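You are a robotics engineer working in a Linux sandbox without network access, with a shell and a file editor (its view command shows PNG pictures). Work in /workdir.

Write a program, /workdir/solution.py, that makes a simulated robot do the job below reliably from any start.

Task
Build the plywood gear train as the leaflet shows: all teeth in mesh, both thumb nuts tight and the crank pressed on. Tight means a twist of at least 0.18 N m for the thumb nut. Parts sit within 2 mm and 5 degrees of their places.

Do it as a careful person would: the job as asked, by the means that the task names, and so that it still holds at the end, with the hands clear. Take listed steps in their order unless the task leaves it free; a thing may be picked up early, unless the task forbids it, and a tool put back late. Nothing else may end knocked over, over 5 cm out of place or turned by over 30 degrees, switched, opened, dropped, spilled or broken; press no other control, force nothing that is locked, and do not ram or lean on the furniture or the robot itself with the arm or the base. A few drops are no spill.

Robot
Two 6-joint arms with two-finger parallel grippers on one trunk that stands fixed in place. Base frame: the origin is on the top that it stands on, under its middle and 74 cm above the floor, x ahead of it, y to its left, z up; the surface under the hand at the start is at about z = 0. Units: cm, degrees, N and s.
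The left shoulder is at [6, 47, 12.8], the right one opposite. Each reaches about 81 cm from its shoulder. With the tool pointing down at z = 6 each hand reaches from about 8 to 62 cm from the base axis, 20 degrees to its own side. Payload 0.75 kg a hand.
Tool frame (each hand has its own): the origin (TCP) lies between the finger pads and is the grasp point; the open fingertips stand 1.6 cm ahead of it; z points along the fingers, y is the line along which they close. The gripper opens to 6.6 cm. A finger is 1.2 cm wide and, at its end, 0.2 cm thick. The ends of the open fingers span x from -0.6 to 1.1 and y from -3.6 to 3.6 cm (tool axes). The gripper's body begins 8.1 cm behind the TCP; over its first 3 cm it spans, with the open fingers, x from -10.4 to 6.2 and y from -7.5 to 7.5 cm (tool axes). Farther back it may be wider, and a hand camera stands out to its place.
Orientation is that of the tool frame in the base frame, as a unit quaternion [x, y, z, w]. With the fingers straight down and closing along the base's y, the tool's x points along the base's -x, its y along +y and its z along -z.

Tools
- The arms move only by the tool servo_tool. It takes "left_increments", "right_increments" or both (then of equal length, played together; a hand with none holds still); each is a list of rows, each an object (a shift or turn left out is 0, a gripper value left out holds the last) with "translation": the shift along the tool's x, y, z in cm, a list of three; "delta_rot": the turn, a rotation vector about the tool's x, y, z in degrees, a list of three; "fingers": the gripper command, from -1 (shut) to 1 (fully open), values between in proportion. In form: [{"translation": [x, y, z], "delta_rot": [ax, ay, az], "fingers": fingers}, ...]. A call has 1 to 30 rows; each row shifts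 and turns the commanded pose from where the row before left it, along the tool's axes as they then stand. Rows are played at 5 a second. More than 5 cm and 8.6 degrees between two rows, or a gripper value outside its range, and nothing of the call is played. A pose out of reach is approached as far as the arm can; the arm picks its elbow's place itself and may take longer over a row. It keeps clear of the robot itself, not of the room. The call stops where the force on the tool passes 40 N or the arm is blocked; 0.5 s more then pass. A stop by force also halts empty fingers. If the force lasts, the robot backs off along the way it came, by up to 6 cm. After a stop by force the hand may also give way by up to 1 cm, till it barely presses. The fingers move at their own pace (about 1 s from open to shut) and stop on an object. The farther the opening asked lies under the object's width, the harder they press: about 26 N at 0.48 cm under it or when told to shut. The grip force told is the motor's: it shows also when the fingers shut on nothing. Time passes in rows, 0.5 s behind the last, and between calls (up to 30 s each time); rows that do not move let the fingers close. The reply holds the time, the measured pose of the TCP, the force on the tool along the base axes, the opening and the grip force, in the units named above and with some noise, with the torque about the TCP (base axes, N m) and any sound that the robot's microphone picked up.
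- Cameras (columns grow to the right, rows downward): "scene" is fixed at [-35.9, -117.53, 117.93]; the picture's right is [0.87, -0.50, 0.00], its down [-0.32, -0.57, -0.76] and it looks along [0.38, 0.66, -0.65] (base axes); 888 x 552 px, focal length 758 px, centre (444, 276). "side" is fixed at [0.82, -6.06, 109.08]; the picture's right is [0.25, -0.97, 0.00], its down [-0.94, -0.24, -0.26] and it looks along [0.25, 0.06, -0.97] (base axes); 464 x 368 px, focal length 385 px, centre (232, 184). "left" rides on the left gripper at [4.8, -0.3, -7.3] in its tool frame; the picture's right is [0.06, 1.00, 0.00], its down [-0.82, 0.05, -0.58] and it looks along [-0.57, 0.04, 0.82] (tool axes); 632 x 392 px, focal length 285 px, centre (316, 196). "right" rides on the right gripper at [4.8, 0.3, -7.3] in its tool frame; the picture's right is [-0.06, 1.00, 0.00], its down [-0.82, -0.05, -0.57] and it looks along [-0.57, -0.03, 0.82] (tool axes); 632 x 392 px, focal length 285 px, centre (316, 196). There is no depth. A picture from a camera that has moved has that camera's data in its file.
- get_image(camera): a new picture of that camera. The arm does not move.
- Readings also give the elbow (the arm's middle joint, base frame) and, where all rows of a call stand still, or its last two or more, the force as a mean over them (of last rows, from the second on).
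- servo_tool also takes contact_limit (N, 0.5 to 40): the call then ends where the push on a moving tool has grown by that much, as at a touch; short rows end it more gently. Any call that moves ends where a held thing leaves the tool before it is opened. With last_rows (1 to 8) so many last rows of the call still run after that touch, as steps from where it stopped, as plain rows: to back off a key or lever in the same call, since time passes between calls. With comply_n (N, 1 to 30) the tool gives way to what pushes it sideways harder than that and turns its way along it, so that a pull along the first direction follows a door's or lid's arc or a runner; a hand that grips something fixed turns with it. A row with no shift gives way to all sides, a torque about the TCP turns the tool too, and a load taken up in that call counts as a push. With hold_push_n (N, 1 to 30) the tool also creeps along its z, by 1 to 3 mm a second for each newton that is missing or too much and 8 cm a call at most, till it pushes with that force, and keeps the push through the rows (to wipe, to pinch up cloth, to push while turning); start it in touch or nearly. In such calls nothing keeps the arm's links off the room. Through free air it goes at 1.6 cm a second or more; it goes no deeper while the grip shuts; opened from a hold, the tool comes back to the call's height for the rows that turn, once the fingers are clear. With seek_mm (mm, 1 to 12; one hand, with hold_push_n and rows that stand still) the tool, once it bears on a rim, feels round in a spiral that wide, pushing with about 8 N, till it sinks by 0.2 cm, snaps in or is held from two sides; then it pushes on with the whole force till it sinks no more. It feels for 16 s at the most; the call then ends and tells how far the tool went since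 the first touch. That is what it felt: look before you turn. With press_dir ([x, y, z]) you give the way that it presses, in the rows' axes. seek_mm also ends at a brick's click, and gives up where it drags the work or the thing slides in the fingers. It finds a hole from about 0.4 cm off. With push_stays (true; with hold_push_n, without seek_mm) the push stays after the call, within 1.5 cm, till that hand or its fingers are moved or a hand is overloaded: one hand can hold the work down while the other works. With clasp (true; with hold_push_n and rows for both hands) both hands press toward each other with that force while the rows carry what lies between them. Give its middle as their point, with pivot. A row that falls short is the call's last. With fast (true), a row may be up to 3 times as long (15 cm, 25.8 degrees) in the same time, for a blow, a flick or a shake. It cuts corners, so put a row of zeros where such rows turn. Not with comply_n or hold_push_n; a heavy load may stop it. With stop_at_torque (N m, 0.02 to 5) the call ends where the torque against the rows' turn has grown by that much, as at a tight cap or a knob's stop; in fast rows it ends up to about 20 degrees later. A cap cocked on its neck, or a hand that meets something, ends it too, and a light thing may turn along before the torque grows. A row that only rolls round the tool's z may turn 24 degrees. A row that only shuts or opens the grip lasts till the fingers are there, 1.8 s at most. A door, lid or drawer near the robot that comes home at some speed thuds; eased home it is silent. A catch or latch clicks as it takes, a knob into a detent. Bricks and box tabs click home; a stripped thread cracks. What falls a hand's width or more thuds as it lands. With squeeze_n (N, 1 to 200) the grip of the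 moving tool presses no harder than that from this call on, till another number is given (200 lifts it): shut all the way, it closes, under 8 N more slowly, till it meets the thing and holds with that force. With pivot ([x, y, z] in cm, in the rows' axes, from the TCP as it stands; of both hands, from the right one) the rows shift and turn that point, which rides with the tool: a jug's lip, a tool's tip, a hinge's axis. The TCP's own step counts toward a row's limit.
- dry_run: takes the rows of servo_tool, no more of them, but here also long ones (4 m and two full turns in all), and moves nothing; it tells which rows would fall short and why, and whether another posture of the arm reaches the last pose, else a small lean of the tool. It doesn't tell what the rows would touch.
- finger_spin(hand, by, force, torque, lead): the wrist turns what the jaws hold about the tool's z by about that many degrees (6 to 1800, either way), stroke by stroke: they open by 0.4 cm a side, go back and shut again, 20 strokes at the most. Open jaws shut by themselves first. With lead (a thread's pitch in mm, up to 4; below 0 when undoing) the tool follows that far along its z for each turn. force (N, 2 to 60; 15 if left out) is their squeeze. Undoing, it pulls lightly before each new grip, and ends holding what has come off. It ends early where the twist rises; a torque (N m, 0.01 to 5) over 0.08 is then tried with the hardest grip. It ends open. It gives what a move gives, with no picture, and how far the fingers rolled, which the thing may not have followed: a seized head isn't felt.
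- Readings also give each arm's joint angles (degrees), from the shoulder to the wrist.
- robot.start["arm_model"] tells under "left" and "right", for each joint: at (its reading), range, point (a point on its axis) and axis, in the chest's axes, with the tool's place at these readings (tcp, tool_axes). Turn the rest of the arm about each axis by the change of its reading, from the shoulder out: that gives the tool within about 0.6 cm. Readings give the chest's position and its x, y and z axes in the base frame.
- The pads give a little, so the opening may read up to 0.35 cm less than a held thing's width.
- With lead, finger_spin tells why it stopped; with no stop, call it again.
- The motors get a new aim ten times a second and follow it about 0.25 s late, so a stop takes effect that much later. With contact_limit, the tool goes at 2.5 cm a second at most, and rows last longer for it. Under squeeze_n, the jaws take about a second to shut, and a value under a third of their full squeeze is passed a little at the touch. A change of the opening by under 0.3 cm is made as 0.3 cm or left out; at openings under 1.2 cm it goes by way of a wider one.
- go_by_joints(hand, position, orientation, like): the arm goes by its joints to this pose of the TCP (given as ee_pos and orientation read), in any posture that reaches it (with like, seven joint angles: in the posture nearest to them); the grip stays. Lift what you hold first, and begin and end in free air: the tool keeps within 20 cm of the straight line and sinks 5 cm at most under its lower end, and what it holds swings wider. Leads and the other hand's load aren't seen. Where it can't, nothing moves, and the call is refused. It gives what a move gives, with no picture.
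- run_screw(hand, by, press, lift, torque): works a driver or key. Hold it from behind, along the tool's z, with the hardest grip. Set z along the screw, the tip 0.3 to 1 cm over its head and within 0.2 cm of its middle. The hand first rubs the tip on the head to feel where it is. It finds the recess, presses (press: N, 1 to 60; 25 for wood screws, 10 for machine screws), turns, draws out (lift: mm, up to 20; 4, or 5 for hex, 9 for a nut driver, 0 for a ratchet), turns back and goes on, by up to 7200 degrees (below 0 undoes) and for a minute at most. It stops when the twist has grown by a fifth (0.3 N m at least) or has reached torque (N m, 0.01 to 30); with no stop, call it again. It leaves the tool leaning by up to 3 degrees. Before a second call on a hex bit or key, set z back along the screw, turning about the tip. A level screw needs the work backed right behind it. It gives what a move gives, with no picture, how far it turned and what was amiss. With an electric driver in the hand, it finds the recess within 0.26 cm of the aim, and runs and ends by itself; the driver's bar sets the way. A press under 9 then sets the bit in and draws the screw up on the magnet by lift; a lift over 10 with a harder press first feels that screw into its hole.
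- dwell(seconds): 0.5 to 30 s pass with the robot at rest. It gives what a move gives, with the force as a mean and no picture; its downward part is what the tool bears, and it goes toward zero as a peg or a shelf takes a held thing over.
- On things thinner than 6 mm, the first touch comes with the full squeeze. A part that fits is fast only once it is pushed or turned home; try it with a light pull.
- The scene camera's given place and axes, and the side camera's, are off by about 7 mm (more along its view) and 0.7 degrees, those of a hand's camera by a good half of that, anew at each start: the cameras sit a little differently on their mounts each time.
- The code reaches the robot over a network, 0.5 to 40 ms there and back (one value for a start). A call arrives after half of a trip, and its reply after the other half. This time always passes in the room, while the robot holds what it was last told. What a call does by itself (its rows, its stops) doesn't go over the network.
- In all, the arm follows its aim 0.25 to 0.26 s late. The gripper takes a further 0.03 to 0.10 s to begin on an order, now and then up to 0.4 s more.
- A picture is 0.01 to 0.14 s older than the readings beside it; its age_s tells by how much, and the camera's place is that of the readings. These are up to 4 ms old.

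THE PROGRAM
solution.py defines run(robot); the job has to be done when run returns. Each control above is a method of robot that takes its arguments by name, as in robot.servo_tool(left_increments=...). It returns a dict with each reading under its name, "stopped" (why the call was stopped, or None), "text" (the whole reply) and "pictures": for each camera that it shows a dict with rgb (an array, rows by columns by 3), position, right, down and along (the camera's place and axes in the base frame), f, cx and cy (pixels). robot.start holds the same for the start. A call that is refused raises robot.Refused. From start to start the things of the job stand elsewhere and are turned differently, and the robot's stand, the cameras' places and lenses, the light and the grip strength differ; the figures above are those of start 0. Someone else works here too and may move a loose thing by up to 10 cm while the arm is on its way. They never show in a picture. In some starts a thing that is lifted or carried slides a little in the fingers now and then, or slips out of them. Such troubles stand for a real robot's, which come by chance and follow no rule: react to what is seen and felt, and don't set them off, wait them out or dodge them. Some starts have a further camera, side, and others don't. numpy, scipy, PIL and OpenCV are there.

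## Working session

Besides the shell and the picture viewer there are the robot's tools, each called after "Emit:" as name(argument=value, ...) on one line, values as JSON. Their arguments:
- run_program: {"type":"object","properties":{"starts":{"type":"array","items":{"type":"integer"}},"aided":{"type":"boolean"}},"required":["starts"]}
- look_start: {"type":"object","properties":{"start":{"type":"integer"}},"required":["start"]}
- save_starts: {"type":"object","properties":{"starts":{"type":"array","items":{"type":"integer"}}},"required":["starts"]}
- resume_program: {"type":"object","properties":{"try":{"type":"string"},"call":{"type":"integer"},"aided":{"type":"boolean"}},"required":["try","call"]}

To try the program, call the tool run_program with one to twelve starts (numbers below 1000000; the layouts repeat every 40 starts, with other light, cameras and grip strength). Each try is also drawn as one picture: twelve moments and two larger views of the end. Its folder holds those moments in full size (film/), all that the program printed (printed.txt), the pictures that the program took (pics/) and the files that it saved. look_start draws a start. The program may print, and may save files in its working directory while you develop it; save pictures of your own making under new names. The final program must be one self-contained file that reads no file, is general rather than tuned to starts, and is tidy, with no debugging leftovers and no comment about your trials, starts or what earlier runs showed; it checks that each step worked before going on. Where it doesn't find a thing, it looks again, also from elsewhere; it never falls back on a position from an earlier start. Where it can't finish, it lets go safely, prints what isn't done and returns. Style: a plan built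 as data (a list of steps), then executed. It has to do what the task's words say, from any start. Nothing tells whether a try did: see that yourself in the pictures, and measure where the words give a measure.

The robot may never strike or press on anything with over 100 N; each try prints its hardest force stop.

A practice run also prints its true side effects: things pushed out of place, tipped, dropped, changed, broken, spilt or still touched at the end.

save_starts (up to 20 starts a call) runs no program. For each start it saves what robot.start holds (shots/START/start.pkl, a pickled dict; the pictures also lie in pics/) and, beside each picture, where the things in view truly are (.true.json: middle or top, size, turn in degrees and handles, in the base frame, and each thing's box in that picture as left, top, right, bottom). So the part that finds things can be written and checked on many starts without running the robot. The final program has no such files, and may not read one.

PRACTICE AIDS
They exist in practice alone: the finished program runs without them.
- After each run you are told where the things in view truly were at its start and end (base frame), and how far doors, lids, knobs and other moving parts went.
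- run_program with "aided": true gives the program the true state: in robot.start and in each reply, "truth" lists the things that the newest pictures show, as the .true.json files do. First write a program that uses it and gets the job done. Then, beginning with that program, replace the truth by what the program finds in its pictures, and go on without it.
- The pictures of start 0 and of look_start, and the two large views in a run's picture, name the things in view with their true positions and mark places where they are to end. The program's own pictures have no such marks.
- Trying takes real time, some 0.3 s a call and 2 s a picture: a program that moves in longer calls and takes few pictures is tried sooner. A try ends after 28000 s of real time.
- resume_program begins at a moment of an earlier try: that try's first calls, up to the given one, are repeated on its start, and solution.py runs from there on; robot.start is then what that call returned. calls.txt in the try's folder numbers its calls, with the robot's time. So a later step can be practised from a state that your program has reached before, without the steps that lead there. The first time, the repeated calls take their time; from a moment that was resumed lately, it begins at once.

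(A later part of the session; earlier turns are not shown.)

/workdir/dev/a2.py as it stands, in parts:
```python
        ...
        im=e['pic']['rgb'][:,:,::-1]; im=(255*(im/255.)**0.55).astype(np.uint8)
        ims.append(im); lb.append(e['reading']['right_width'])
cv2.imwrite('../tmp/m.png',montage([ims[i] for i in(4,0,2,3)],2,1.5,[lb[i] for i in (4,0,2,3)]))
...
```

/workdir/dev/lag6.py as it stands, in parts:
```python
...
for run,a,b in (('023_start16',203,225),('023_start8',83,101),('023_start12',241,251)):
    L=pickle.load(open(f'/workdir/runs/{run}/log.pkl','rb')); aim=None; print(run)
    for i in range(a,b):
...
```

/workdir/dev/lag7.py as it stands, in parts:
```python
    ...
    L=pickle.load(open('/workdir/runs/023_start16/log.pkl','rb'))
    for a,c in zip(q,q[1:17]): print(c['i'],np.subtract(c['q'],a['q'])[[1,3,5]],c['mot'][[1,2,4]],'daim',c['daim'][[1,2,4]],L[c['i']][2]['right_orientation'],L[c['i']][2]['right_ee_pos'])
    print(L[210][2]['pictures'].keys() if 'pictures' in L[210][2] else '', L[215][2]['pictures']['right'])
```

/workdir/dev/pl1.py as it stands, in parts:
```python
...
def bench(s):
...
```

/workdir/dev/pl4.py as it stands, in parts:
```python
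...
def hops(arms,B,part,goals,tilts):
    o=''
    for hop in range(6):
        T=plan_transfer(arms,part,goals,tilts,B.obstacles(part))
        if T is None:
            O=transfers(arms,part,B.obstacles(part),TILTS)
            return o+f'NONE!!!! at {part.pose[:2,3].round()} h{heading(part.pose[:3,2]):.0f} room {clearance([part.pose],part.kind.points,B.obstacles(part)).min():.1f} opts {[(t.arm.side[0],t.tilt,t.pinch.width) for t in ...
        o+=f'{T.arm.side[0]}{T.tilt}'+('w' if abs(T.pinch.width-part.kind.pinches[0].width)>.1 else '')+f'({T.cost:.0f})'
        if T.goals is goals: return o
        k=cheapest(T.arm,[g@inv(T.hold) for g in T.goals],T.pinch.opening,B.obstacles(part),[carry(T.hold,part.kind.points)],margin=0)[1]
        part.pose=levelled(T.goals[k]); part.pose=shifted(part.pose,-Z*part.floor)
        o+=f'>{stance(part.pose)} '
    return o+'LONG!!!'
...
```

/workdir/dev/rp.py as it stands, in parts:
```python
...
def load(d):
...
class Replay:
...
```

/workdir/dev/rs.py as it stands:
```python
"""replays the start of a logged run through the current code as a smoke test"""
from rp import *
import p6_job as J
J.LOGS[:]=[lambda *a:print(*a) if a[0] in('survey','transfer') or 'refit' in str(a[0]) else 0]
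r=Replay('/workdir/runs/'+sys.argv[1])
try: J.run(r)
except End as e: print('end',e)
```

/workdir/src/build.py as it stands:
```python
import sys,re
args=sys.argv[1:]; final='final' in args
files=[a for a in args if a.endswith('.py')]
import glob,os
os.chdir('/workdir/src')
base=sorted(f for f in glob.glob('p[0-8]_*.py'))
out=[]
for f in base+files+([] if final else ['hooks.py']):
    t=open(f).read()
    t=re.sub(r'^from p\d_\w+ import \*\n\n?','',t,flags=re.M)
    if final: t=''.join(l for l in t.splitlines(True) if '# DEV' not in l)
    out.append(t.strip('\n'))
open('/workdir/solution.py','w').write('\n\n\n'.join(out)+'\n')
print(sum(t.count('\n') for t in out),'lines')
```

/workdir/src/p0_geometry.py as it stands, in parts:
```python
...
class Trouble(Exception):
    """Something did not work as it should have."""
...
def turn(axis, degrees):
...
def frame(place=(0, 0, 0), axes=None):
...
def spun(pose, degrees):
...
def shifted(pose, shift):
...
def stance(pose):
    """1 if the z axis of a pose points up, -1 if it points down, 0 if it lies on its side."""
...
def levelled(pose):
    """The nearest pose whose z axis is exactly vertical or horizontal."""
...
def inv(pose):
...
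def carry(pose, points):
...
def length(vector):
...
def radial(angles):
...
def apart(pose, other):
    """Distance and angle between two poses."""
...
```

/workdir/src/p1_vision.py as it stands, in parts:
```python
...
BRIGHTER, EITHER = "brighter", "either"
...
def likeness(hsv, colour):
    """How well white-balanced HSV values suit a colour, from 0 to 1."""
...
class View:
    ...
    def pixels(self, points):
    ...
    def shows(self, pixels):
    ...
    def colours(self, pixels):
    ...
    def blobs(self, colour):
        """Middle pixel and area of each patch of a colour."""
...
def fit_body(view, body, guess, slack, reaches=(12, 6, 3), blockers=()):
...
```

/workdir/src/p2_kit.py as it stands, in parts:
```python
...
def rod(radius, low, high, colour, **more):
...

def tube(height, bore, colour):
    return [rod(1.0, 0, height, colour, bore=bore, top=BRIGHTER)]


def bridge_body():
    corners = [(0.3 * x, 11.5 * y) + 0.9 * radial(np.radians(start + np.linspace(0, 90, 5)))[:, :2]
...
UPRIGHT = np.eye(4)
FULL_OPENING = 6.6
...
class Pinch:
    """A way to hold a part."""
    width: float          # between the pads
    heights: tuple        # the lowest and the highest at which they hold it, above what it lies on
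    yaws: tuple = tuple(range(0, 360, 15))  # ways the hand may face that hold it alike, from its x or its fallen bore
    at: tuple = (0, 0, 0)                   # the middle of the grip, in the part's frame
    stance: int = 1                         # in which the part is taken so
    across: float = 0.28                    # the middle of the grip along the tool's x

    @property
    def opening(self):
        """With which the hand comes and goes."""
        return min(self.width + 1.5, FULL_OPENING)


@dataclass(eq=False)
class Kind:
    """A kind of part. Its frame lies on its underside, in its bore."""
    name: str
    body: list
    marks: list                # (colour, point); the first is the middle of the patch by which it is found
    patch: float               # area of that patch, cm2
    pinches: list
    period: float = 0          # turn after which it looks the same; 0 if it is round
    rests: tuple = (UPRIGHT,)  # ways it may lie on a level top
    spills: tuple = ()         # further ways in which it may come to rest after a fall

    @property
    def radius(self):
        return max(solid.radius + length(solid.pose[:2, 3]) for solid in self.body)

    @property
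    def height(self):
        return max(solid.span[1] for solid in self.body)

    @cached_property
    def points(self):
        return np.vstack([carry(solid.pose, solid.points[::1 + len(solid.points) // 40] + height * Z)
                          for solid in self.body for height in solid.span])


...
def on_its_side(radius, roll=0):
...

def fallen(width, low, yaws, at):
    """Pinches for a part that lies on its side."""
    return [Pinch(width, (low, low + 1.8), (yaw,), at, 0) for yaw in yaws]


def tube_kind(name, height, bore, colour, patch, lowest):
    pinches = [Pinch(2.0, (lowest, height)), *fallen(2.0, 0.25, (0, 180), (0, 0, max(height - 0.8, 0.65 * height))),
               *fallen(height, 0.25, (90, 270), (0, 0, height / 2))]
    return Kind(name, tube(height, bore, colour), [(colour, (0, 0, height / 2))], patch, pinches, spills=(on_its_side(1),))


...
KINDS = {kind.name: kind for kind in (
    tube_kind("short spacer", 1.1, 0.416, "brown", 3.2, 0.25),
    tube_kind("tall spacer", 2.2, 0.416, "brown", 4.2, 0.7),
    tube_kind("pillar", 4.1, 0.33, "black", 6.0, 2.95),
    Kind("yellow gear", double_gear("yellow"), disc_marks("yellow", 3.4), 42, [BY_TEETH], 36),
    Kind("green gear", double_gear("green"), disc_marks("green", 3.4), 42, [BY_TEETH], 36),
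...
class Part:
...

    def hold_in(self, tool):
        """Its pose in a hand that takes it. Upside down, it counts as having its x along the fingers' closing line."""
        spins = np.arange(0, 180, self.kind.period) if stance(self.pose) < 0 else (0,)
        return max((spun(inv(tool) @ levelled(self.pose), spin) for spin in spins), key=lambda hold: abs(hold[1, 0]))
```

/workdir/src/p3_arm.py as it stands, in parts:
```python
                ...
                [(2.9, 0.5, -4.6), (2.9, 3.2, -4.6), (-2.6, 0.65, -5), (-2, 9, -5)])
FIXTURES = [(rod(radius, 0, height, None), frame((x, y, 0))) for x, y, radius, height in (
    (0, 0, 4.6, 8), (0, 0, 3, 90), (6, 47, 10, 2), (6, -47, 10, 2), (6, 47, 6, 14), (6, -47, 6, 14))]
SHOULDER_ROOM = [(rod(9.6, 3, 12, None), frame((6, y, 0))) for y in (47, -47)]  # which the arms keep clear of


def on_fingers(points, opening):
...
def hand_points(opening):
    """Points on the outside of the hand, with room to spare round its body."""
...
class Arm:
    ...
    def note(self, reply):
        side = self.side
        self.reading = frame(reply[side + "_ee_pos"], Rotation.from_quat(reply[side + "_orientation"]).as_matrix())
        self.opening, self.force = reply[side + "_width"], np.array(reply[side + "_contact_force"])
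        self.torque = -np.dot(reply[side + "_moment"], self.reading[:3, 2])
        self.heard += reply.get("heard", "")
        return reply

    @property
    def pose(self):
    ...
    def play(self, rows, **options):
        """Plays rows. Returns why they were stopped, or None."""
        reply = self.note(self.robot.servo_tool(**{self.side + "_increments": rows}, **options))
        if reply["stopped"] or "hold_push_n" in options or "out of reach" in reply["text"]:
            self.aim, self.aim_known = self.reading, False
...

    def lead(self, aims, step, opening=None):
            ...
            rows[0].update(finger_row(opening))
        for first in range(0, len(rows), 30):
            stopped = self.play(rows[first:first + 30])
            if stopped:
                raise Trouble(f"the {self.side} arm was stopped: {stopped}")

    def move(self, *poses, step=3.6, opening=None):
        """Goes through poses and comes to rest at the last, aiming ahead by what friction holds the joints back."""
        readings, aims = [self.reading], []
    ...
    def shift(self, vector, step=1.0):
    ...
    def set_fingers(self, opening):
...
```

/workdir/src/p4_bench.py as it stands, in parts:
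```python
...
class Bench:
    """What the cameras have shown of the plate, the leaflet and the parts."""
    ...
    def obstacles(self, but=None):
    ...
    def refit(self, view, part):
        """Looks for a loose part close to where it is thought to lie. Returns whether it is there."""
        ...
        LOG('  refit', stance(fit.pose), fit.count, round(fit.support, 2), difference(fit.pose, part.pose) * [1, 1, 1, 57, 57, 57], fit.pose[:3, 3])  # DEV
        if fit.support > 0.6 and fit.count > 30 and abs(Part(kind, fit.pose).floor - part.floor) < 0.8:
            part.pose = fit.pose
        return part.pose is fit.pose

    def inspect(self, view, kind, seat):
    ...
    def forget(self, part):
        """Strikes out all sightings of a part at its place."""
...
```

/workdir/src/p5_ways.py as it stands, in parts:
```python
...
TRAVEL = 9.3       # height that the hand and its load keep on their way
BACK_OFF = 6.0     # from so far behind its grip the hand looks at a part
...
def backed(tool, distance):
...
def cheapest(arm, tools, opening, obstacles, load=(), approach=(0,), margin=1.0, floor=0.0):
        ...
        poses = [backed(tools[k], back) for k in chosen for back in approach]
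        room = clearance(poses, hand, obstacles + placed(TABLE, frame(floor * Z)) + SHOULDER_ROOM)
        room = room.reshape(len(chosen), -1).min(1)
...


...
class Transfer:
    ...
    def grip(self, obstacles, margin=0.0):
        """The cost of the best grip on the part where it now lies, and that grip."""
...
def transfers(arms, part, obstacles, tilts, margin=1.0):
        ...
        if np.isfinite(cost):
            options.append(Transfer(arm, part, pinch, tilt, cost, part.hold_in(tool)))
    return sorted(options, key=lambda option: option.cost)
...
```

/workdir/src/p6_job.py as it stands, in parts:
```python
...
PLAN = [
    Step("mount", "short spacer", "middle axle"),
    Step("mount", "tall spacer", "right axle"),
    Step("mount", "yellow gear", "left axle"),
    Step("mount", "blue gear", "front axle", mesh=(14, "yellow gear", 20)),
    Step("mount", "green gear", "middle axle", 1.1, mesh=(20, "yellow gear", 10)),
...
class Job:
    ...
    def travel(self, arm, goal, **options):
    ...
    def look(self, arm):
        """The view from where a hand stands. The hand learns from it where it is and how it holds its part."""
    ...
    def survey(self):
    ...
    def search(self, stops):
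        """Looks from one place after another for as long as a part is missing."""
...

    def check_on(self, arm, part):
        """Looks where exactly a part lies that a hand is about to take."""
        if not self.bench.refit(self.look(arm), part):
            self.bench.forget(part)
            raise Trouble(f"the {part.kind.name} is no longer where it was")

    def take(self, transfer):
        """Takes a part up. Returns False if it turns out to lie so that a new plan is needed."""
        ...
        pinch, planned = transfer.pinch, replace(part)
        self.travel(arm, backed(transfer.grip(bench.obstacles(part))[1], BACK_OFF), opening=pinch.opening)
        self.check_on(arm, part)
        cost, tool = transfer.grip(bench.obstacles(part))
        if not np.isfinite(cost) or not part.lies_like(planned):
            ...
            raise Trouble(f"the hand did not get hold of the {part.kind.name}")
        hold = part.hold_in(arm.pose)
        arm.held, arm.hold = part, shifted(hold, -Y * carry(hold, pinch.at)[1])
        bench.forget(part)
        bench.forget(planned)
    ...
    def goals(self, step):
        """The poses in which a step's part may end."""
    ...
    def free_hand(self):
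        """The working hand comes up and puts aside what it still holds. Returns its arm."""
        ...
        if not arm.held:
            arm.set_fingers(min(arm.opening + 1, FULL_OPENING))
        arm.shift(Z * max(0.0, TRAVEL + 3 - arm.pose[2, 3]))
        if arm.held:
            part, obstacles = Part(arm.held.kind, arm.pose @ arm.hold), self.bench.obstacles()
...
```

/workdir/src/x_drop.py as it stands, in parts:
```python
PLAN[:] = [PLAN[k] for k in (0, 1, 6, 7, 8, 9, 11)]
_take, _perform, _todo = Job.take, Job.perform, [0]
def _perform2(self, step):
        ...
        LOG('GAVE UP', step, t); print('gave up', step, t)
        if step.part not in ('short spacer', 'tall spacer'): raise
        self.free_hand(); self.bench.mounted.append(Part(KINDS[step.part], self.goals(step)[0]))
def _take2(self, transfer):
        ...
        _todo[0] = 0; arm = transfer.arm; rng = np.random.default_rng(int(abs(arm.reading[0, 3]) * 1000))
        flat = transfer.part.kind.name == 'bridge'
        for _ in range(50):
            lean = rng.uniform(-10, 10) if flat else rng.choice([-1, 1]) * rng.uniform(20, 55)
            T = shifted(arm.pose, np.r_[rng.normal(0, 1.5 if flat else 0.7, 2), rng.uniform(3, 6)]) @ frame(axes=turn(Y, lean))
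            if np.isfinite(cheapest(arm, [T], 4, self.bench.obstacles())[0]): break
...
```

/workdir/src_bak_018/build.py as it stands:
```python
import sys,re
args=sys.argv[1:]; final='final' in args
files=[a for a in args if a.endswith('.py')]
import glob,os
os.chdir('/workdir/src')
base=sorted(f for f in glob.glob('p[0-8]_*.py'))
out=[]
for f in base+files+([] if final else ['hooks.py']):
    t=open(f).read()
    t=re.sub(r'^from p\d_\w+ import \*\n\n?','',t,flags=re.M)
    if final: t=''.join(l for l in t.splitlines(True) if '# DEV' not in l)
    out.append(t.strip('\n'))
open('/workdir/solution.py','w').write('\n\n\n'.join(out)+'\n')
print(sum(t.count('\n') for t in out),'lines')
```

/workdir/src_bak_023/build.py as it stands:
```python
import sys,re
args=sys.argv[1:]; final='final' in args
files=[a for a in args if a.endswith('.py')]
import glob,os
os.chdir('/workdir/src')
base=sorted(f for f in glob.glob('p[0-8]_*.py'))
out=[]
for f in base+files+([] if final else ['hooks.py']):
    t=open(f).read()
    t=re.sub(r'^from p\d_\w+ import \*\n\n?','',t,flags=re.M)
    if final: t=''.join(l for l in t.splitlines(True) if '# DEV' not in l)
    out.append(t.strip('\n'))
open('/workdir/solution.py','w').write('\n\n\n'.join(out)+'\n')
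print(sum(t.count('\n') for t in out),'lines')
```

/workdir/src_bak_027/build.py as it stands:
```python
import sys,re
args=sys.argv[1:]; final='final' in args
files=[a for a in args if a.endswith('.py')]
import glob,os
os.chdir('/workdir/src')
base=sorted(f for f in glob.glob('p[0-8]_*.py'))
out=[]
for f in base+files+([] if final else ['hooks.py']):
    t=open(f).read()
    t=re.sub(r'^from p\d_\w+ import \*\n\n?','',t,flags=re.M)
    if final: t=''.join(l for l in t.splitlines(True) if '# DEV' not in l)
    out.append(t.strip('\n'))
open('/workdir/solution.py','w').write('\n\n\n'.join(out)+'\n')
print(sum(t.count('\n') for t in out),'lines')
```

View /workdir/tmp/m.png

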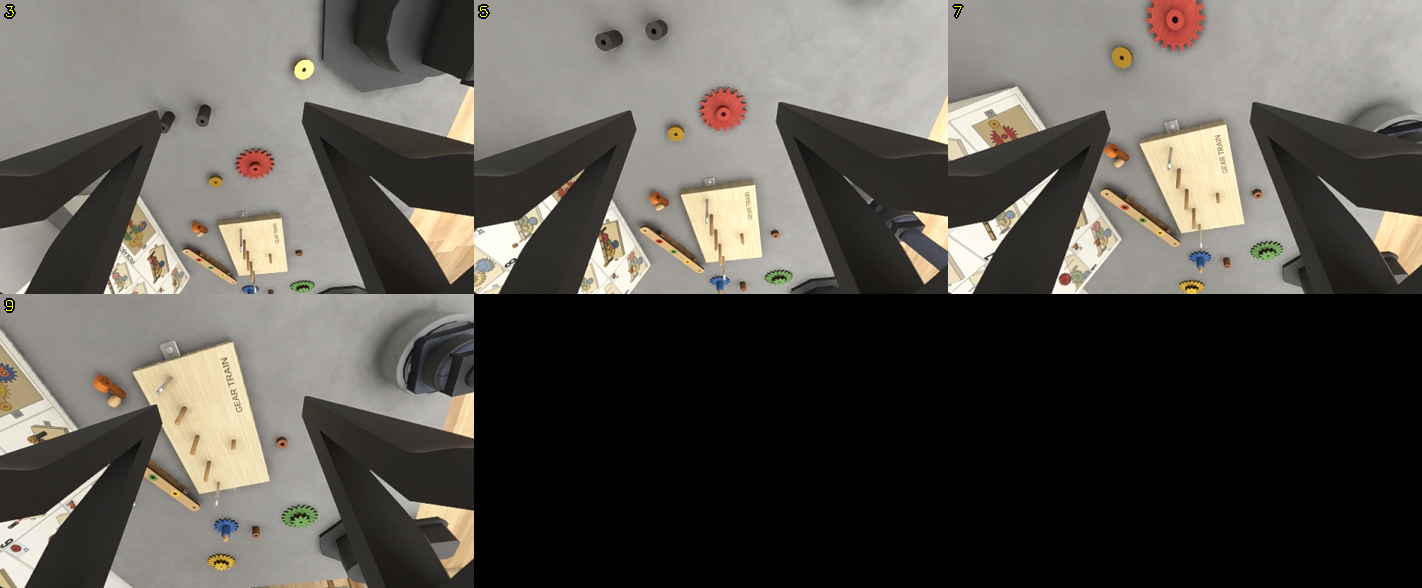

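```bash
cd /workdir/dev; cat > gl.py <<'E'
from rp import *
import p6_job as J
from p6_job import *
r=Replay('/workdir/runs/028_start1')
job=Job(r)
views=[]
old=Bench.register
def reg(self,v): views.append(v); old(self,v)
Bench.register=reg
Job.search=lambda *a:None
job.survey()
v=views[5]
for v in views:
    px=v.pixels(np.array([19,-42.2,1.3]))
    if v.shows(px):
        pts=v.pixels(np.array([19,-42.2,1.3])+0.9*radial(np.arange(8)*np.pi/4))
        rgb=v.colours(pts[None]); print(px,rgb[0].mean(0),cv2.cvtColor(rgb,cv2.COLOR_RGB2HSV)[0].mean(0),likeness(cv2.cvtColor(rgb,cv2.COLOR_RGB2HSV),'brass'))
        print(r.log[3][2]['pictures']['right']['rgb'][int(pts[0][1]),int(pts[0][0])], job.arms[1].white)
        f=fit_body(v,KINDS['thumb nut'].body,frame((19,-42.2,0)),[.8,.8,.3,1,1,5],(20,10,4)); print(f.count,f.support)
        print([(p,a) for p,a in v.blobs('brass') if length(p-px)<20])
E
python gl.py; grep -h "refit" ../runs/02[3-8]*/dbg.txt | wc -l; python - <<'E'
import glob,re
for d in sorted(glob.glob('/workdir/runs/02[3-8]*/dbg.txt')):
    cur=None;o=[]
    for l in open(d):
        if 'STATE' in l: cur=l
        if 'refit' in l and cur and 'nut' in cur: o.append(re.search(r'(\d+) (\d\.\d+) \[',l).group(2))
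    print(d.split('/')[-2],' '.join(o))
E
```

```text
[233.01 374.45] [1.14 0.99 0.69] [39.13  0.4   1.14] [[0.31 1.   1.   1.   0.02 0.   0.   0.  ]]
[193 167 128] [163.68 159.93 153.03]
98 0.8521739130434782
[(array([234.04, 371.7 ]), np.int32(59))]
[214.26 348.78] [1.18 1.   0.62] [40.35  0.47  1.18] [[1.   1.   1.   1.   0.87 0.   0.   0.  ]]
[94 90 83] [163.68 159.93 153.03]
95 0.8482142857142857
[(array([215.64, 345.91]), np.int32(85))]
[235.04 317.52] [1.19 0.98 0.52] [40.99  0.56  1.19] [[1.   1.   1.   1.   1.   0.6  0.55 1.  ]]
[143 140 134] [163.68 159.93 153.03]
104 0.9811320754716981
[(array([236.3 , 315.04]), np.int32(127))]
[405.63  90.43] [1.72 1.59 1.08] [48.    0.37  1.72] [[0.15 0.06 0.05 0.   0.   0.   0.   0.07]]
[255 255 162] [163.68 159.93 153.03]
58 0.58
[(array([396.69,  83.69]), np.int32(21)), (array([405.54,  93.26]), np.int32(25))]
692
023_start12 1.0 1.0 0.97 1.0 1.0 0.0 1.0 1.0
023_start13 1.0 1.0 0.97 1.0 0.99 1.0
023_start14 0.99 1.0 0.95 1.0
023_start16 0.07 1.0 1.0 1.0 1.0 1.0 1.0
023_start7 1.0 1.0 1.0 1.0 1.0 1.0 0.99 1.0
023_start8 1.0 1.0 1.0 0.99 1.0 1.0 1.0 1.0
024_start3 
025_start0 
025_start1 
025_start2 
026_start3 
026_start4 
026_start5 
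027_start17 0.96 1.0 0.97 0.98 0.97 0.99
027_start19 0.97 0.99 0.96 1.0 0.98 0.99
027_start20 0.95 1.0 0.96 1.0 0.83 0.95
027_start21 0.97 0.99 0.95 0.98 0.98 0.99
027_start22 0.91 0.96 0.95 1.0 0.96 1.0
027_start23 0.91 1.0 0.96 0.97 0.74 0.75
027_start24 0.95 0.98 0.96 1.0 1.0 1.0 0.98 0.99
027_start7 0.95 1.0 0.98 0.99 1.0 1.0 0.96 1.0
028_start1 0.96 0.98 0.98 0.94 0.92 0.98 0.74 0.98 0.96 0.98 1.0 1.0
028_start10 
028_start15 
028_start25 0.97 0.99 0.85 0.83 0.85 0.77 0.96 0.96 0.92 0.92 0.98 0.96 0.99 0.96 0.99
028_start3 
028_start9 0.97 0.98 0.96 0.97 0.96 0.97 0.84 0.87 0.98 0.9 0.98 0.83 0.97 1.0
```

```bash
cd /workdir; cp -r src src_bak_028; python - <<'E'
import re
def sub(f,a,b,n=1):
    t=open(f).read(); assert t.count(a)>=1,(f,a); assert n!=1 or t.count(a)==1,(f,a,t.count(a)); open(f,'w').write(t.replace(a,b))
f='src/p2_kit.py'
sub(f,'''    across: float = 0.28                    # the middle of the grip along the tool's x
''','''    across: float = 0.28                    # the middle of the grip along the tool's x
    flips: bool = False                     # whether the part's lower end becomes its top
''')
sub(f,'''    spills: tuple = ()         # further ways in which it may come to rest after a fall
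''','''    spills: tuple = ()         # further ways in which it may come to rest after a fall
    reversible: bool = False   # whether its two ends are alike
''')
sub(f,'''    @cached_property
    def points(self):''','''    @property
    def end_for_end(self):
        return frame(self.height * Z, turn(Y, 180))

    @cached_property
    def points(self):''')
sub(f,'''def fallen(width, low, yaws, at):
    """Pinches for a part that lies on its side."""
    return [Pinch(width, (low, low + 1.8), (yaw,), at, 0) for yaw in yaws]
''','''def fallen(width, low, yaws, at, flips=False):
    """Pinches for a part that lies on its side."""
    return [Pinch(width, (low, low + 1.8), (yaw,), at, stance=0, flips=flips) for yaw in yaws]
''')
sub(f,'''    pinches = [Pinch(2.0, (lowest, height)), *fallen(2.0, 0.25, (0, 180), (0, 0, max(height - 0.8, 0.65 * height))),
               *fallen(height, 0.25, (90, 270), (0, 0, height / 2))]
    return Kind(name, tube(height, bore, colour), [(colour, (0, 0, height / 2))], patch, pinches, spills=(on_its_side(1),))
''','''    middle, end = Z * height / 2, Z * min(0.8, 0.35 * height)
    pinches = [Pinch(2.0, (lowest, height)), *fallen(height, 0.25, (90, 270), middle),
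               *fallen(2.0, 0.25, (0, 180), 2 * middle - end), *fallen(2.0, 0.25, (0, 180), end, flips=True)]
    return Kind(name, [rod(1.0, 0, height, colour, bore=bore, top=BRIGHTER)], [(colour, middle)], patch, pinches,
                spills=(on_its_side(1),), reversible=True)
''')
sub(f,'''def tube(height, bore, colour):
    return [rod(1.0, 0, height, colour, bore=bore, top=BRIGHTER)]


''','')
sub(f,'''    def hold_in(self, tool):
        """Its pose in a hand that takes it. Upside down, it counts as having its x along the fingers' closing line."""
        spins = np.arange(0, 180, self.kind.period) if stance(self.pose) < 0 else (0,)
        return max((spun(inv(tool) @ levelled(self.pose), spin) for spin in spins), key=lambda hold: abs(hold[1, 0]))
''','''    def hold_in(self, tool, pinch):
        """Its pose in a hand that takes it. Upside down, it counts as having its x along the fingers' closing line."""
        hold = inv(tool) @ levelled(self.pose)
        hold = shifted(hold, -Y * carry(hold, pinch.at)[1]) @ (self.kind.end_for_end if pinch.flips else UPRIGHT)
        spins = np.arange(0, 180, self.kind.period) if pinch.stance < 0 else (0,)
        return max((spun(hold, spin) for spin in spins), key=lambda other: abs(other[1, 0]))
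''')
f='src/p4_bench.py'
sub(f,'''        if fit.support > 0.6 and fit.count > 30 and abs(Part(kind, fit.pose).floor - part.floor) < 0.8:
            part.pose = fit.pose
        return part.pose is fit.pose
''','''        if fit.support < 0.6 or fit.count < 30 or abs(Part(kind, fit.pose).floor - part.floor) > 0.8:
            return False
        swapped = kind.reversible and fit.pose[:3, 2] @ part.pose[:3, 2] < -0.5
        part.pose = fit.pose @ kind.end_for_end if swapped else fit.pose
        return True
''')
f='src/p5_ways.py'
sub(f,'part.hold_in(tool)))','part.hold_in(tool, pinch)))')
sub(f,'SHOULDER_ROOM','BODY_ROOM',2)
f='src/p3_arm.py'
sub(f,'''SHOULDER_ROOM = [(rod(9.6, 3, 12, None), frame((6, y, 0))) for y in (47, -47)]  # which the arms keep clear of
''','''# What the arms keep clear of by themselves.
BODY_ROOM = [(rod(9.6, 3, 12, None), frame((6, y, 0))) for y in (47, -47)] + [(rod(5.6, 0, 12, None), frame())]
''')
sub(f,'''        for first in range(0, len(rows), 30):
            stopped = self.play(rows[first:first + 30])
            if stopped:
                raise Trouble(f"the {self.side} arm was stopped: {stopped}")
''','''        for first in range(0, len(rows), 30):
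            stopped = self.play(rows[first:first + 30])
            if stopped:
                raise Trouble(f"the {self.side} arm was stopped: {stopped}")
            if self.aim is self.reading and max(np.divide(apart(self.reading, aims[-1]), (2, 8))) > 1:
                raise Trouble(f"the {self.side} arm cannot get where it is to go")
''')
f='src/p6_job.py'
sub(f,'''        hold = part.hold_in(arm.pose)
        arm.held, arm.hold = part, shifted(hold, -Y * carry(hold, pinch.at)[1])
''','''        arm.held, arm.hold = part, part.hold_in(arm.pose, pinch)
''')
sub(f,'''    def check_on(self, arm, part):
        """Looks where exactly a part lies that a hand is about to take."""
        if not self.bench.refit(self.look(arm), part):
            self.bench.forget(part)
''','''    def check_on(self, arm, part):
        """Looks where exactly a part lies that a hand is about to take."""
        if not self.bench.refit(self.look(arm), part):
            self.bench.forget(part)
            arm.shunned.append(arm.pose)
''')
sub(f,'''            arm.set_fingers(min(arm.opening + 1, FULL_OPENING))
        arm.shift(''','''            arm.set_fingers(min(arm.opening + 1, FULL_OPENING))
            arm.move(backed(arm.pose, 3), step=1.5)
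        arm.shift(''')
E
grep -n "tube(" src/*.py dev/pl*.py; grep -n "shunned" src/*.py
```

```text
src/p3_arm.py:118:        self.shunned = []                  # grips that have failed
src/p5_ways.py:52:                        + sum(3 * np.exp(-length(np.divide(apart(tool, other), (3, 40))) ** 2) for other in arm.shunned))
src/p6_job.py:136:            arm.shunned.append(arm.pose)
src/p6_job.py:159:            arm.shunned.append(tool)
```

```bash
cd /workdir; python - <<'E'
def sub(f,a,b,n=1):
    t=open(f).read(); assert t.count(a)==n,(f,a,t.count(a)); open(f,'w').write(t.replace(a,b))
f='src/p3_arm.py'
sub(f,'''            if self.aim is self.reading and max(''','''            if self.fell_short and max(''')
sub(f,'''        self.heard += reply.get("heard", "")
''','''        self.heard += reply.get("heard", "")
        self.fell_short = "out of reach" in reply["text"]
''')
sub(f,'''or "out of reach" in reply["text"]:''','''or self.fell_short:''')
f='src/p6_job.py'
sub(f,'''    def check_on(self, arm, part):
        """Looks where exactly a part lies that a hand is about to take."""
        if not self.bench.refit(self.look(arm), part):
            self.bench.forget(part)
            arm.shunned.append(arm.pose)
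''','''    def check_on(self, arm, part, tool):
        """Looks where exactly a part lies that a hand is about to take with some pose of its tool."""
        if not self.bench.refit(self.look(arm), part):
            self.bench.forget(part)
            arm.shunned.append(tool)
''')
sub(f,'''        self.travel(arm, backed(transfer.grip(bench.obstacles(part))[1], BACK_OFF), opening=pinch.opening)
        self.check_on(arm, part)
''','''        _, tool = transfer.grip(bench.obstacles(part))
        self.travel(arm, backed(tool, BACK_OFF), opening=pinch.opening)
        self.check_on(arm, part, tool)
''')
sub(f,'''        self.check_on(arm, part)
        if not part.lies''','''        self.check_on(arm, part, tool)
        if not part.lies''')
sub(f,'''            arm.move(backed(arm.pose, 3), step=1.5)
''','''            arm.move(backed(arm.pose, np.clip(TRAVEL - arm.pose[2, 3], 0, BACK_OFF)), step=1.5)
''')
E
cd dev; cat > tr.py <<'E'
from rp import *
from p5_ways import *
for run,ns in (('028_start10',(250,252,254,259,263,265)),('028_start9',(41,45,49))):
    L=pickle.load(open(f'/workdir/runs/{run}/log.pkl','rb'))
    for n in ns:
        r=L[n][2]; T=frame(r['right_ee_pos'],Rotation.from_quat(r['right_orientation']).as_matrix())
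        P=carry(T,hand_points(r['right_width'])); R=np.hypot(P[:,0],P[:,1])
        print(run,n,[(lo,R[(P[:,2]>=lo)&(P[:,2]<lo+3)].min(initial=99).round(1)) for lo in range(0,18,3)].__repr__().replace('np.float64',''))
E
python tr.py; python -c "
import pickle;print(pickle.load(open('/workdir/shots/0/start.pkl','rb')).keys())"
```

```text
028_start10 250 [(0, (99.0)), (3, (8.6)), (6, (7.8)), (9, (8.5)), (12, (9.3)), (15, (7.1))]
028_start10 252 [(0, (99.0)), (3, (8.8)), (6, (7.9)), (9, (8.6)), (12, (9.4)), (15, (7.2))]
028_start10 254 [(0, (5.9)), (3, (6.1)), (6, (6.8)), (9, (8.0)), (12, (5.3)), (15, (7.4))]
028_start10 259 [(0, (5.4)), (3, (6.0)), (6, (6.5)), (9, (6.0)), (12, (4.5)), (15, (6.7))]
028_start10 263 [(0, (5.8)), (3, (6.3)), (6, (6.8)), (9, (6.0)), (12, (4.5)), (15, (6.7))]
028_start10 265 [(0, (5.5)), (3, (5.8)), (6, (6.5)), (9, (5.9)), (12, (4.4)), (15, (6.5))]
028_start9 41 [(0, (99.0)), (3, (9.0)), (6, (9.0)), (9, (9.1)), (12, (9.2)), (15, (6.4))]
028_start9 45 [(0, (6.6)), (3, (6.7)), (6, (6.8)), (9, (4.1)), (12, (5.5)), (15, (10.2))]
028_start9 49 [(0, (6.3)), (3, (6.4)), (6, (6.5)), (9, (3.7)), (12, (5.1)), (15, (9.7))]
dict_keys(['stopped', 'text', 'time_s', 'left_ee_pos', 'left_orientation', 'left_contact_force', 'left_moment', 'left_width', 'left_grip_force', 'left_joint angles', 'left_elbow', 'right_ee_pos', 'right_orientation', 'right_contact_force', 'right_moment', 'right_width', 'right_grip_force', 'right_joint angles', 'right_elbow', 'chest position', 'chest axes', 'pictures', 'arm_model'])
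```

```bash
cd /workdir; python - <<'E'
def sub(f,a,b,n=1):
    t=open(f).read(); assert t.count(a)==n,(f,a,t.count(a)); open(f,'w').write(t.replace(a,b))
f='src/p3_arm.py'
sub(f,'''FIXTURES = [(rod(radius, 0, height, None), frame((x, y, 0))) for x, y, radius, height in (
    (0, 0, 4.6, 8), (0, 0, 3, 90), (6, 47, 10, 2), (6, -47, 10, 2), (6, 47, 6, 14), (6, -47, 6, 14))]
# What the arms keep clear of by themselves.
BODY_ROOM = [(rod(9.6, 3, 12, None), frame((6, y, 0))) for y in (47, -47)] + [(rod(5.6, 0, 12, None), frame())]
''','''# The robot's trunk and shoulders, and the room round them that the arms keep clear of by themselves.
FIXTURES, BODY_ROOM = ([(rod(*size, None), frame((x, y, 0))) for x, y, *size in posts] for posts in (
    [(0, 0, 4.6, 0, 8), (0, 0, 3, 0, 90), (6, 47, 10, 0, 2), (6, -47, 10, 0, 2), (6, 47, 6, 0, 14), (6, -47, 6, 0, 14)],
    [(0, 0, 5.9, 0, 7), (0, 0, 4.6, 12, 18), (6, 47, 9.6, 3, 12), (6, -47, 9.6, 3, 12)]))
''')
E
cd dev; sed -i 's/carry(T.hold,part.kind.points)\],margin=0)\[1\]/carry(T.hold,part.kind.points)],margin=0)[1]/' pl4.py; time python pl4.py 5 6
```

```text
30  | sh:l0w(1)>0 r-30(7)>1 r0(2) | ta:l-30(9)>1 r0(1) | pillar:r-30(6)>1 l0(1) | bridge:r10(5) | nut:r30(16)>1 l0(1) | nut:r47(10)>0 l-12(5)>0 l-30(7)>1 l0(0) | crank:r-22w(3)>0 r-30w(7)>1 r0(4) 31s
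18  | sh:r-12w(3)>0 r-30(7)>1 r0(2) | ta:l30(6)>1 r0(1) | pillar:r-30(6)>1 l10(2) | bridge:NONE!!!! at [ 50. -12.] h0 room 0.1 opts [] | nut:r10(2)>0 r-30(6)>1 l0(2) | nut:r47(10)>0 r-12(4)>0 r-30(6)>1 l0(2) | crank:r0w(2)>0 r-30w(7)>1 r0(3) 34s
6  | sh:l-30(6)>1 l0(2) | ta:l-30(7)>1 r-12(3) | pillar:r30(7)>1 l0(1) | bridge:l10(6) | nut:r-30(8)>1 l0(1) | nut:r47(9)>0 r-22(4)>0 r40(8)>1 l0(1) | crank:r0w(2)>0 r40w(8)>1 l0(4) 35s
24  | sh:r40(8)>1 r0(2) | ta:l-30(7)>1 r0(1) | pillar:r-22(8)>1 l0(1) | bridge:r0(9) | nut:r10(2)>0 r-30(7)>1 l0(1) | nut:r47(10)>0 l-12(4)>0 l-30(7)>1 l0(1) | crank:r-22w(9)>1 r0(5) 33s
25  | sh:l47(8)>1 r0(2) | ta:l-30(8)>1 r0(1) | pillar:r30(7)>1 l-12(2) | bridge:l10(5) | nut:r-30(7)>1 l-12(2)>1 l0(0) | nut:r47(11)>0 l30(10)>0 l-30(7)>1 l0(0) | crank:r0w(2)>0 r40w(8)>1 l0(4) 41s
38  | sh:l-30(6)>1 l0(2) | ta:l-30(7)>1 r0(1) | pillar:r0(5)>0 r47(7)>1 l0(1) | bridge:l10(5) | nut:l20(12)>0 l-30(6)>1 l0(0) | nut:l-30(11)>0 l40(7)>1 l0(0) | crank:r-30w(7)>1 l0(5) 32s
real	3m26.477s
user	3m8.401s
sys	0m2.738s
```

```bash
cd /workdir; python - <<'E'
t=open('src/x_drop.py').read()
t=t.replace("PLAN[:] = [PLAN[k] for k in (0, 1, 6, 7, 8, 9, 11)]","PLAN[:] = [PLAN[k] for k in (0, 1, 2, 3, 4, 5, 6, 9, 13)]\nPLAN[7] = replace(PLAN[7], peg='right stud')")
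t=t.replace("if step.part not in ('short spacer', 'tall spacer'): raise\n        self.free_hand(); self.bench.mounted.append(Part(KINDS[step.part], self.goals(step)[0]))","self.free_hand(); self.bench.mounted.append(Part(KINDS[step.part], self.goals(step)[0]))")
t=t.replace("flat = transfer.part.kind.name == 'bridge'","flat = 'gear' in transfer.part.kind.name")
t=t.replace("rng.uniform(-10, 10) if flat","rng.uniform(-30, 30) if flat").replace("rng.normal(0, 1.5 if flat else 0.7, 2), rng.uniform(3, 6)","rng.normal(0, 0.7, 2), rng.uniform(4, 8)")
t=t.replace("rng.uniform(20, 55)","rng.uniform(15, 40)")
open('src/x_drop.py','w').write(t)
E
python src/build.py x_drop.py; cd dev; python rs.py 028_start9 | tail -3
```

```text
1933 lines
  refit 1 93 0.96 [ 0.06 -0.02  0.02 -0.11 -0.18 -0.  ] [10.76  0.63 -0.07]
  refit 1 96 0.99 [ 0.03 -0.04  0.02 -0.01  0.04 -0.  ] [10.79  0.59 -0.05]
end 34
```

```bash
cd /workdir; tail -5 solution.py; grep -c "" solution.py
```

```text
    b.stirred = {KINDS[n] for n in s.get('stirred', [])}
    job.out = [a for a in job.arms if a.side in s['out']]
    for a, d in zip(job.arms, s['arms']):
        a.misreading.__dict__.update(d['mis']); a.mount, a.white, a.aim, a.hold, a.held = d['mount'], d['white'], d['aim'], d['hold'], d['held'] and P(d['held'])
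    return job
1958
```

Emit:
run_program(starts=[3,9,10,15,25])

```text
start 3: the program ran to its end; ended at 805 s after 536 calls; force stops 0; side effects: none; picture: runs/029_start3/film.png
truly, at the start (base frame, cm): short spacer middle [51.5, 18.3, 0.6], turned 33.0 degrees; tall spacer middle [12.1, 33.5, 1.1], turned 9.0 degrees; black pillar middle [46.1, -26.0, 2.1], turned -99.0 degrees; black pillar middle [39.6, -18.5, 2.1], turned -87.0 degrees; blue gear middle [18.3, 12.6, 2.2], turned -30.0 degrees; yellow gear middle [35.7, 20.6, 0.9], turned 138.0 degrees; green gear middle [21.1, 26.2, 0.9], turned -10.0 degrees; red gear middle [10.0, -27.6, 0.9], turned -17.0 degrees; gear bridge middle [47.0, -8.2, 1.7], turned -106.0 degrees; thumb nut middle [30.4, -18.6, 0.7], turned 77.0 degrees; thumb nut middle [12.9, -10.3, 0.7], turned -158.0 degrees; orange crank middle [22.8, -10.7, 1.0], turned 82.0 degrees; bridge rest middle [47.0, -8.2, 0.7], turned -106.0 degrees; leaflet middle [65.6, 5.8, 13.3], turned -90.0 degrees
truly, at the end (base frame, cm): short spacer middle [35.0, -0.5, 2.4], turned -55.0 degrees; tall spacer middle [35.0, -6.1, 2.9], turned -58.0 degrees; black pillar middle [46.1, -26.0, 2.1], turned -99.0 degrees; black pillar middle [35.0, 11.2, 3.9], turned -77.0 degrees; blue gear middle [29.1, 2.1, 4.0], turned -28.0 degrees; yellow gear middle [35.0, 5.5, 2.7], turned 132.0 degrees; green gear middle [35.0, -0.5, 3.8], turned -14.0 degrees; red gear middle [35.0, -6.1, 4.9], turned -22.0 degrees; gear bridge middle [47.0, -8.2, 1.7], turned -106.0 degrees; thumb nut middle [35.0, -11.2, 7.7], turned -58.0 degrees; thumb nut middle [34.3, -32.8, 1.4], turned 91.0 degrees; orange crank middle [29.1,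 1.0, 6.4], turned -90.0 degrees
9 troubles

start 9: the program ran to its end; ended at 611 s after 437 calls; force stops 0; side effects: none; picture: runs/029_start9/film.png
truly, at the start (base frame, cm): short spacer middle [10.6, 0.7, 0.6], turned -27.0 degrees; tall spacer middle [13.1, 15.4, 1.1], turned -39.0 degrees; black pillar middle [6.0, -12.2, 2.1], turned 164.0 degrees; black pillar middle [32.9, -38.9, 2.1], turned 70.0 degrees; blue gear middle [22.5, 21.7, 2.2], turned -120.0 degrees; yellow gear middle [33.9, 18.7, 0.9], turned 174.0 degrees; green gear middle [39.7, 34.0, 0.9], turned -83.0 degrees; red gear middle [27.9, -26.6, 0.9], turned -6.0 degrees; gear bridge middle [38.7, -2.3, 1.7], turned -94.0 degrees; thumb nut middle [2.6, -19.1, 0.7], turned 4.0 degrees; thumb nut middle [10.3, -14.5, 0.7], turned -84.0 degrees; orange crank middle [38.0, -30.1, 1.0], turned -85.0 degrees; bridge rest middle [38.7, -2.3, 0.7], turned -94.0 degrees; leaflet middle [57.8, -4.4, 13.3], turned -85.0 degrees
truly, at the end (base frame, cm): short spacer middle [25.0, -5.5, 2.4], turned 45.0 degrees; tall spacer middle [25.0, -11.1, 2.9], turned 74.0 degrees; black pillar middle [25.0, 6.1, 3.9], turned 155.0 degrees; black pillar middle [32.9, -38.9, 2.1], turned 70.0 degrees; blue gear middle [19.1, -2.9, 4.0], turned -127.0 degrees; yellow gear middle [25.0, 0.5, 2.7], turned 168.0 degrees; green gear middle [25.0, -5.5, 3.8], turned -121.0 degrees; red gear middle [25.0, -11.1, 4.9], turned -3.0 degrees; gear bridge middle [38.7, -2.3, 1.7], turned -94.0 degrees; thumb nut middle [25.0, -16.2, 7.7], turned -166.0 degrees; thumb nut middle [28.2, -30.0, 1.4], turned 121.0 degrees; orange crank middle [19.1, -4.0, 6.4], turned -90.0 degrees
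9 troubles

start 10: the program ran to its end; ended at 726 s after 522 calls; force stops 0; side effects: none; picture: runs/029_start10/film.png
truly, at the start (base frame, cm): short spacer middle [25.5, 23.0, 0.6], turned 90.0 degrees; tall spacer middle [28.6, 16.9, 1.1], turned -103.0 degrees; black pillar middle [21.3, -14.0, 2.1], turned 1.0 degrees; black pillar middle [12.8, -9.6, 2.1], turned 146.0 degrees; blue gear middle [28.7, 40.1, 2.2], turned -73.0 degrees; yellow gear middle [35.4, 29.9, 0.9], turned 2.0 degrees; green gear middle [43.6, 18.2, 0.9], turned -3.0 degrees; red gear middle [26.9, -30.1, 0.9], turned -30.0 degrees; gear bridge middle [47.5, -10.4, 1.7], turned -82.0 degrees; thumb nut middle [38.5, -45.6, 0.7], turned 93.0 degrees; thumb nut middle [43.2, -37.8, 0.7], turned -165.0 degrees; orange crank middle [6.3, -22.6, 1.0], turned 161.0 degrees; bridge rest middle [47.5, -10.4, 0.7], turned -82.0 degrees; leaflet middle [67.3, 6.1, 13.3], turned -95.0 degrees
truly, at the end (base frame, cm): short spacer middle [35.0, -5.5, 2.4], turned 7.0 degrees; tall spacer middle [35.0, -11.1, 2.9], turned -156.0 degrees; black pillar middle [21.5, -14.0, 2.1], turned 0.0 degrees; black pillar middle [35.0, 6.2, 3.9], turned -4.0 degrees; blue gear middle [29.1, -2.9, 4.0], turned -78.0 degrees; yellow gear middle [35.0, 0.5, 2.7], turned -12.0 degrees; green gear middle [35.0, -5.5, 3.8], turned -12.0 degrees; red gear middle [35.0, -11.1, 4.9], turned -23.0 degrees; gear bridge middle [47.5, -10.4, 1.7], turned -82.0 degrees; thumb nut middle [38.5, -45.6, 0.7], turned 93.0 degrees; thumb nut middle [35.0, -16.2, 7.7], turned -60.0 degrees; orange crank middle [29.2, -4.1, 6.4], turned -89.0 degrees
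11 troubles

start 15: the program ran to its end; ended at 635 s after 464 calls; force stops 0; side effects: none; picture: runs/029_start15/film.png
truly, at the start (base frame, cm): short spacer middle [12.9, 4.8, 0.6], turned -135.0 degrees; tall spacer middle [42.5, 31.6, 1.1], turned -102.0 degrees; black pillar middle [30.3, -34.0, 2.1], turned 33.0 degrees; black pillar middle [18.8, -3.4, 2.1], turned -104.0 degrees; blue gear middle [36.0, 31.6, 2.2], turned -3.0 degrees; yellow gear middle [7.3, 14.7, 0.9], turned 94.0 degrees; green gear middle [37.1, 41.6, 0.9], turned 78.0 degrees; red gear middle [1.5, -30.0, 0.9], turned -88.0 degrees; gear bridge middle [45.5, 7.0, 1.7], turned -68.0 degrees; thumb nut middle [42.9, -8.6, 0.7], turned 140.0 degrees; thumb nut middle [29.3, -18.8, 0.7], turned -95.0 degrees; orange crank middle [17.0, -26.2, 1.0], turned -100.0 degrees; bridge rest middle [45.5, 7.0, 0.7], turned -68.0 degrees; leaflet middle [63.7, 16.2, 13.3], turned -92.0 degrees
truly, at the end (base frame, cm): short spacer middle [30.0, 9.5, 2.4], turned -138.0 degrees; tall spacer middle [30.0, 3.9, 2.9], turned 170.0 degrees; black pillar middle [30.3, -34.0, 2.1], turned 33.0 degrees; black pillar middle [30.0, 21.2, 3.9], turned 25.0 degrees; blue gear middle [24.1, 12.1, 4.0], turned -9.0 degrees; yellow gear middle [30.0, 15.5, 2.7], turned 85.0 degrees; green gear middle [30.0, 9.5, 3.8], turned 66.0 degrees; red gear middle [30.0, 3.9, 4.9], turned -106.0 degrees; gear bridge middle [45.5, 7.0, 1.7], turned -68.0 degrees; thumb nut middle [58.5, -6.7, 0.7], turned 43.0 degrees; thumb nut middle [30.0, -1.2, 7.7], turned 171.0 degrees; orange crank middle [24.1, 11.0, 6.4], turned -90.0 degrees
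9 troubles

start 25: the program ran to its end; ended at 1166 s after 761 calls; force stops 0; side effects: none; picture: runs/029_start25/film.png
truly, at the start (base frame, cm): short spacer middle [35.7, 16.1, 0.6], turned 20.0 degrees; tall spacer middle [16.8, 19.4, 1.1], turned -103.0 degrees; black pillar middle [42.3, -44.6, 2.1], turned -166.0 degrees; black pillar middle [26.4, -21.3, 2.1], turned 156.0 degrees; blue gear middle [24.8, 46.8, 2.2], turned 175.0 degrees; yellow gear middle [35.2, 45.7, 0.9], turned 177.0 degrees; green gear middle [48.4, 27.3, 0.9], turned 125.0 degrees; red gear middle [5.7, -26.5, 0.9], turned 163.0 degrees; gear bridge middle [43.8, 2.8, 1.7], turned -78.0 degrees; thumb nut middle [26.8, -42.1, 0.7], turned -136.0 degrees; thumb nut middle [11.1, -10.8, 0.7], turned 91.0 degrees; orange crank middle [42.1, -15.1, 1.0], turned -63.0 degrees; bridge rest middle [43.8, 2.8, 0.7], turned -78.0 degrees; leaflet middle [64.6, -4.0, 13.3], turned -96.0 degrees
truly, at the end (base frame, cm): tall spacer middle [30.0, -6.1, 2.9], turned -101.0 degrees; black pillar middle [42.3, -44.6, 2.1], turned -166.0 degrees; black pillar middle [30.0, 11.2, 3.9], turned -57.0 degrees; blue gear middle [24.1, 2.1, 4.0], turned 163.0 degrees; yellow gear middle [30.0, 5.5, 2.7], turned 180.0 degrees; green gear middle [30.0, -0.5, 3.8], turned 90.0 degrees; red gear middle [30.0, -6.1, 4.9], turned 160.0 degrees; gear bridge middle [43.8, 2.8, 1.7], turned -77.0 degrees; thumb nut middle [26.8, -42.1, 0.7], turned -136.0 degrees; thumb nut middle [30.0, -11.2, 7.7], turned -46.0 degrees; orange crank middle [44.5, -11.2, 0.9], turned 135.0 degrees
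gave up mount the crank on the shaft the crank was not found
15 troubles
```

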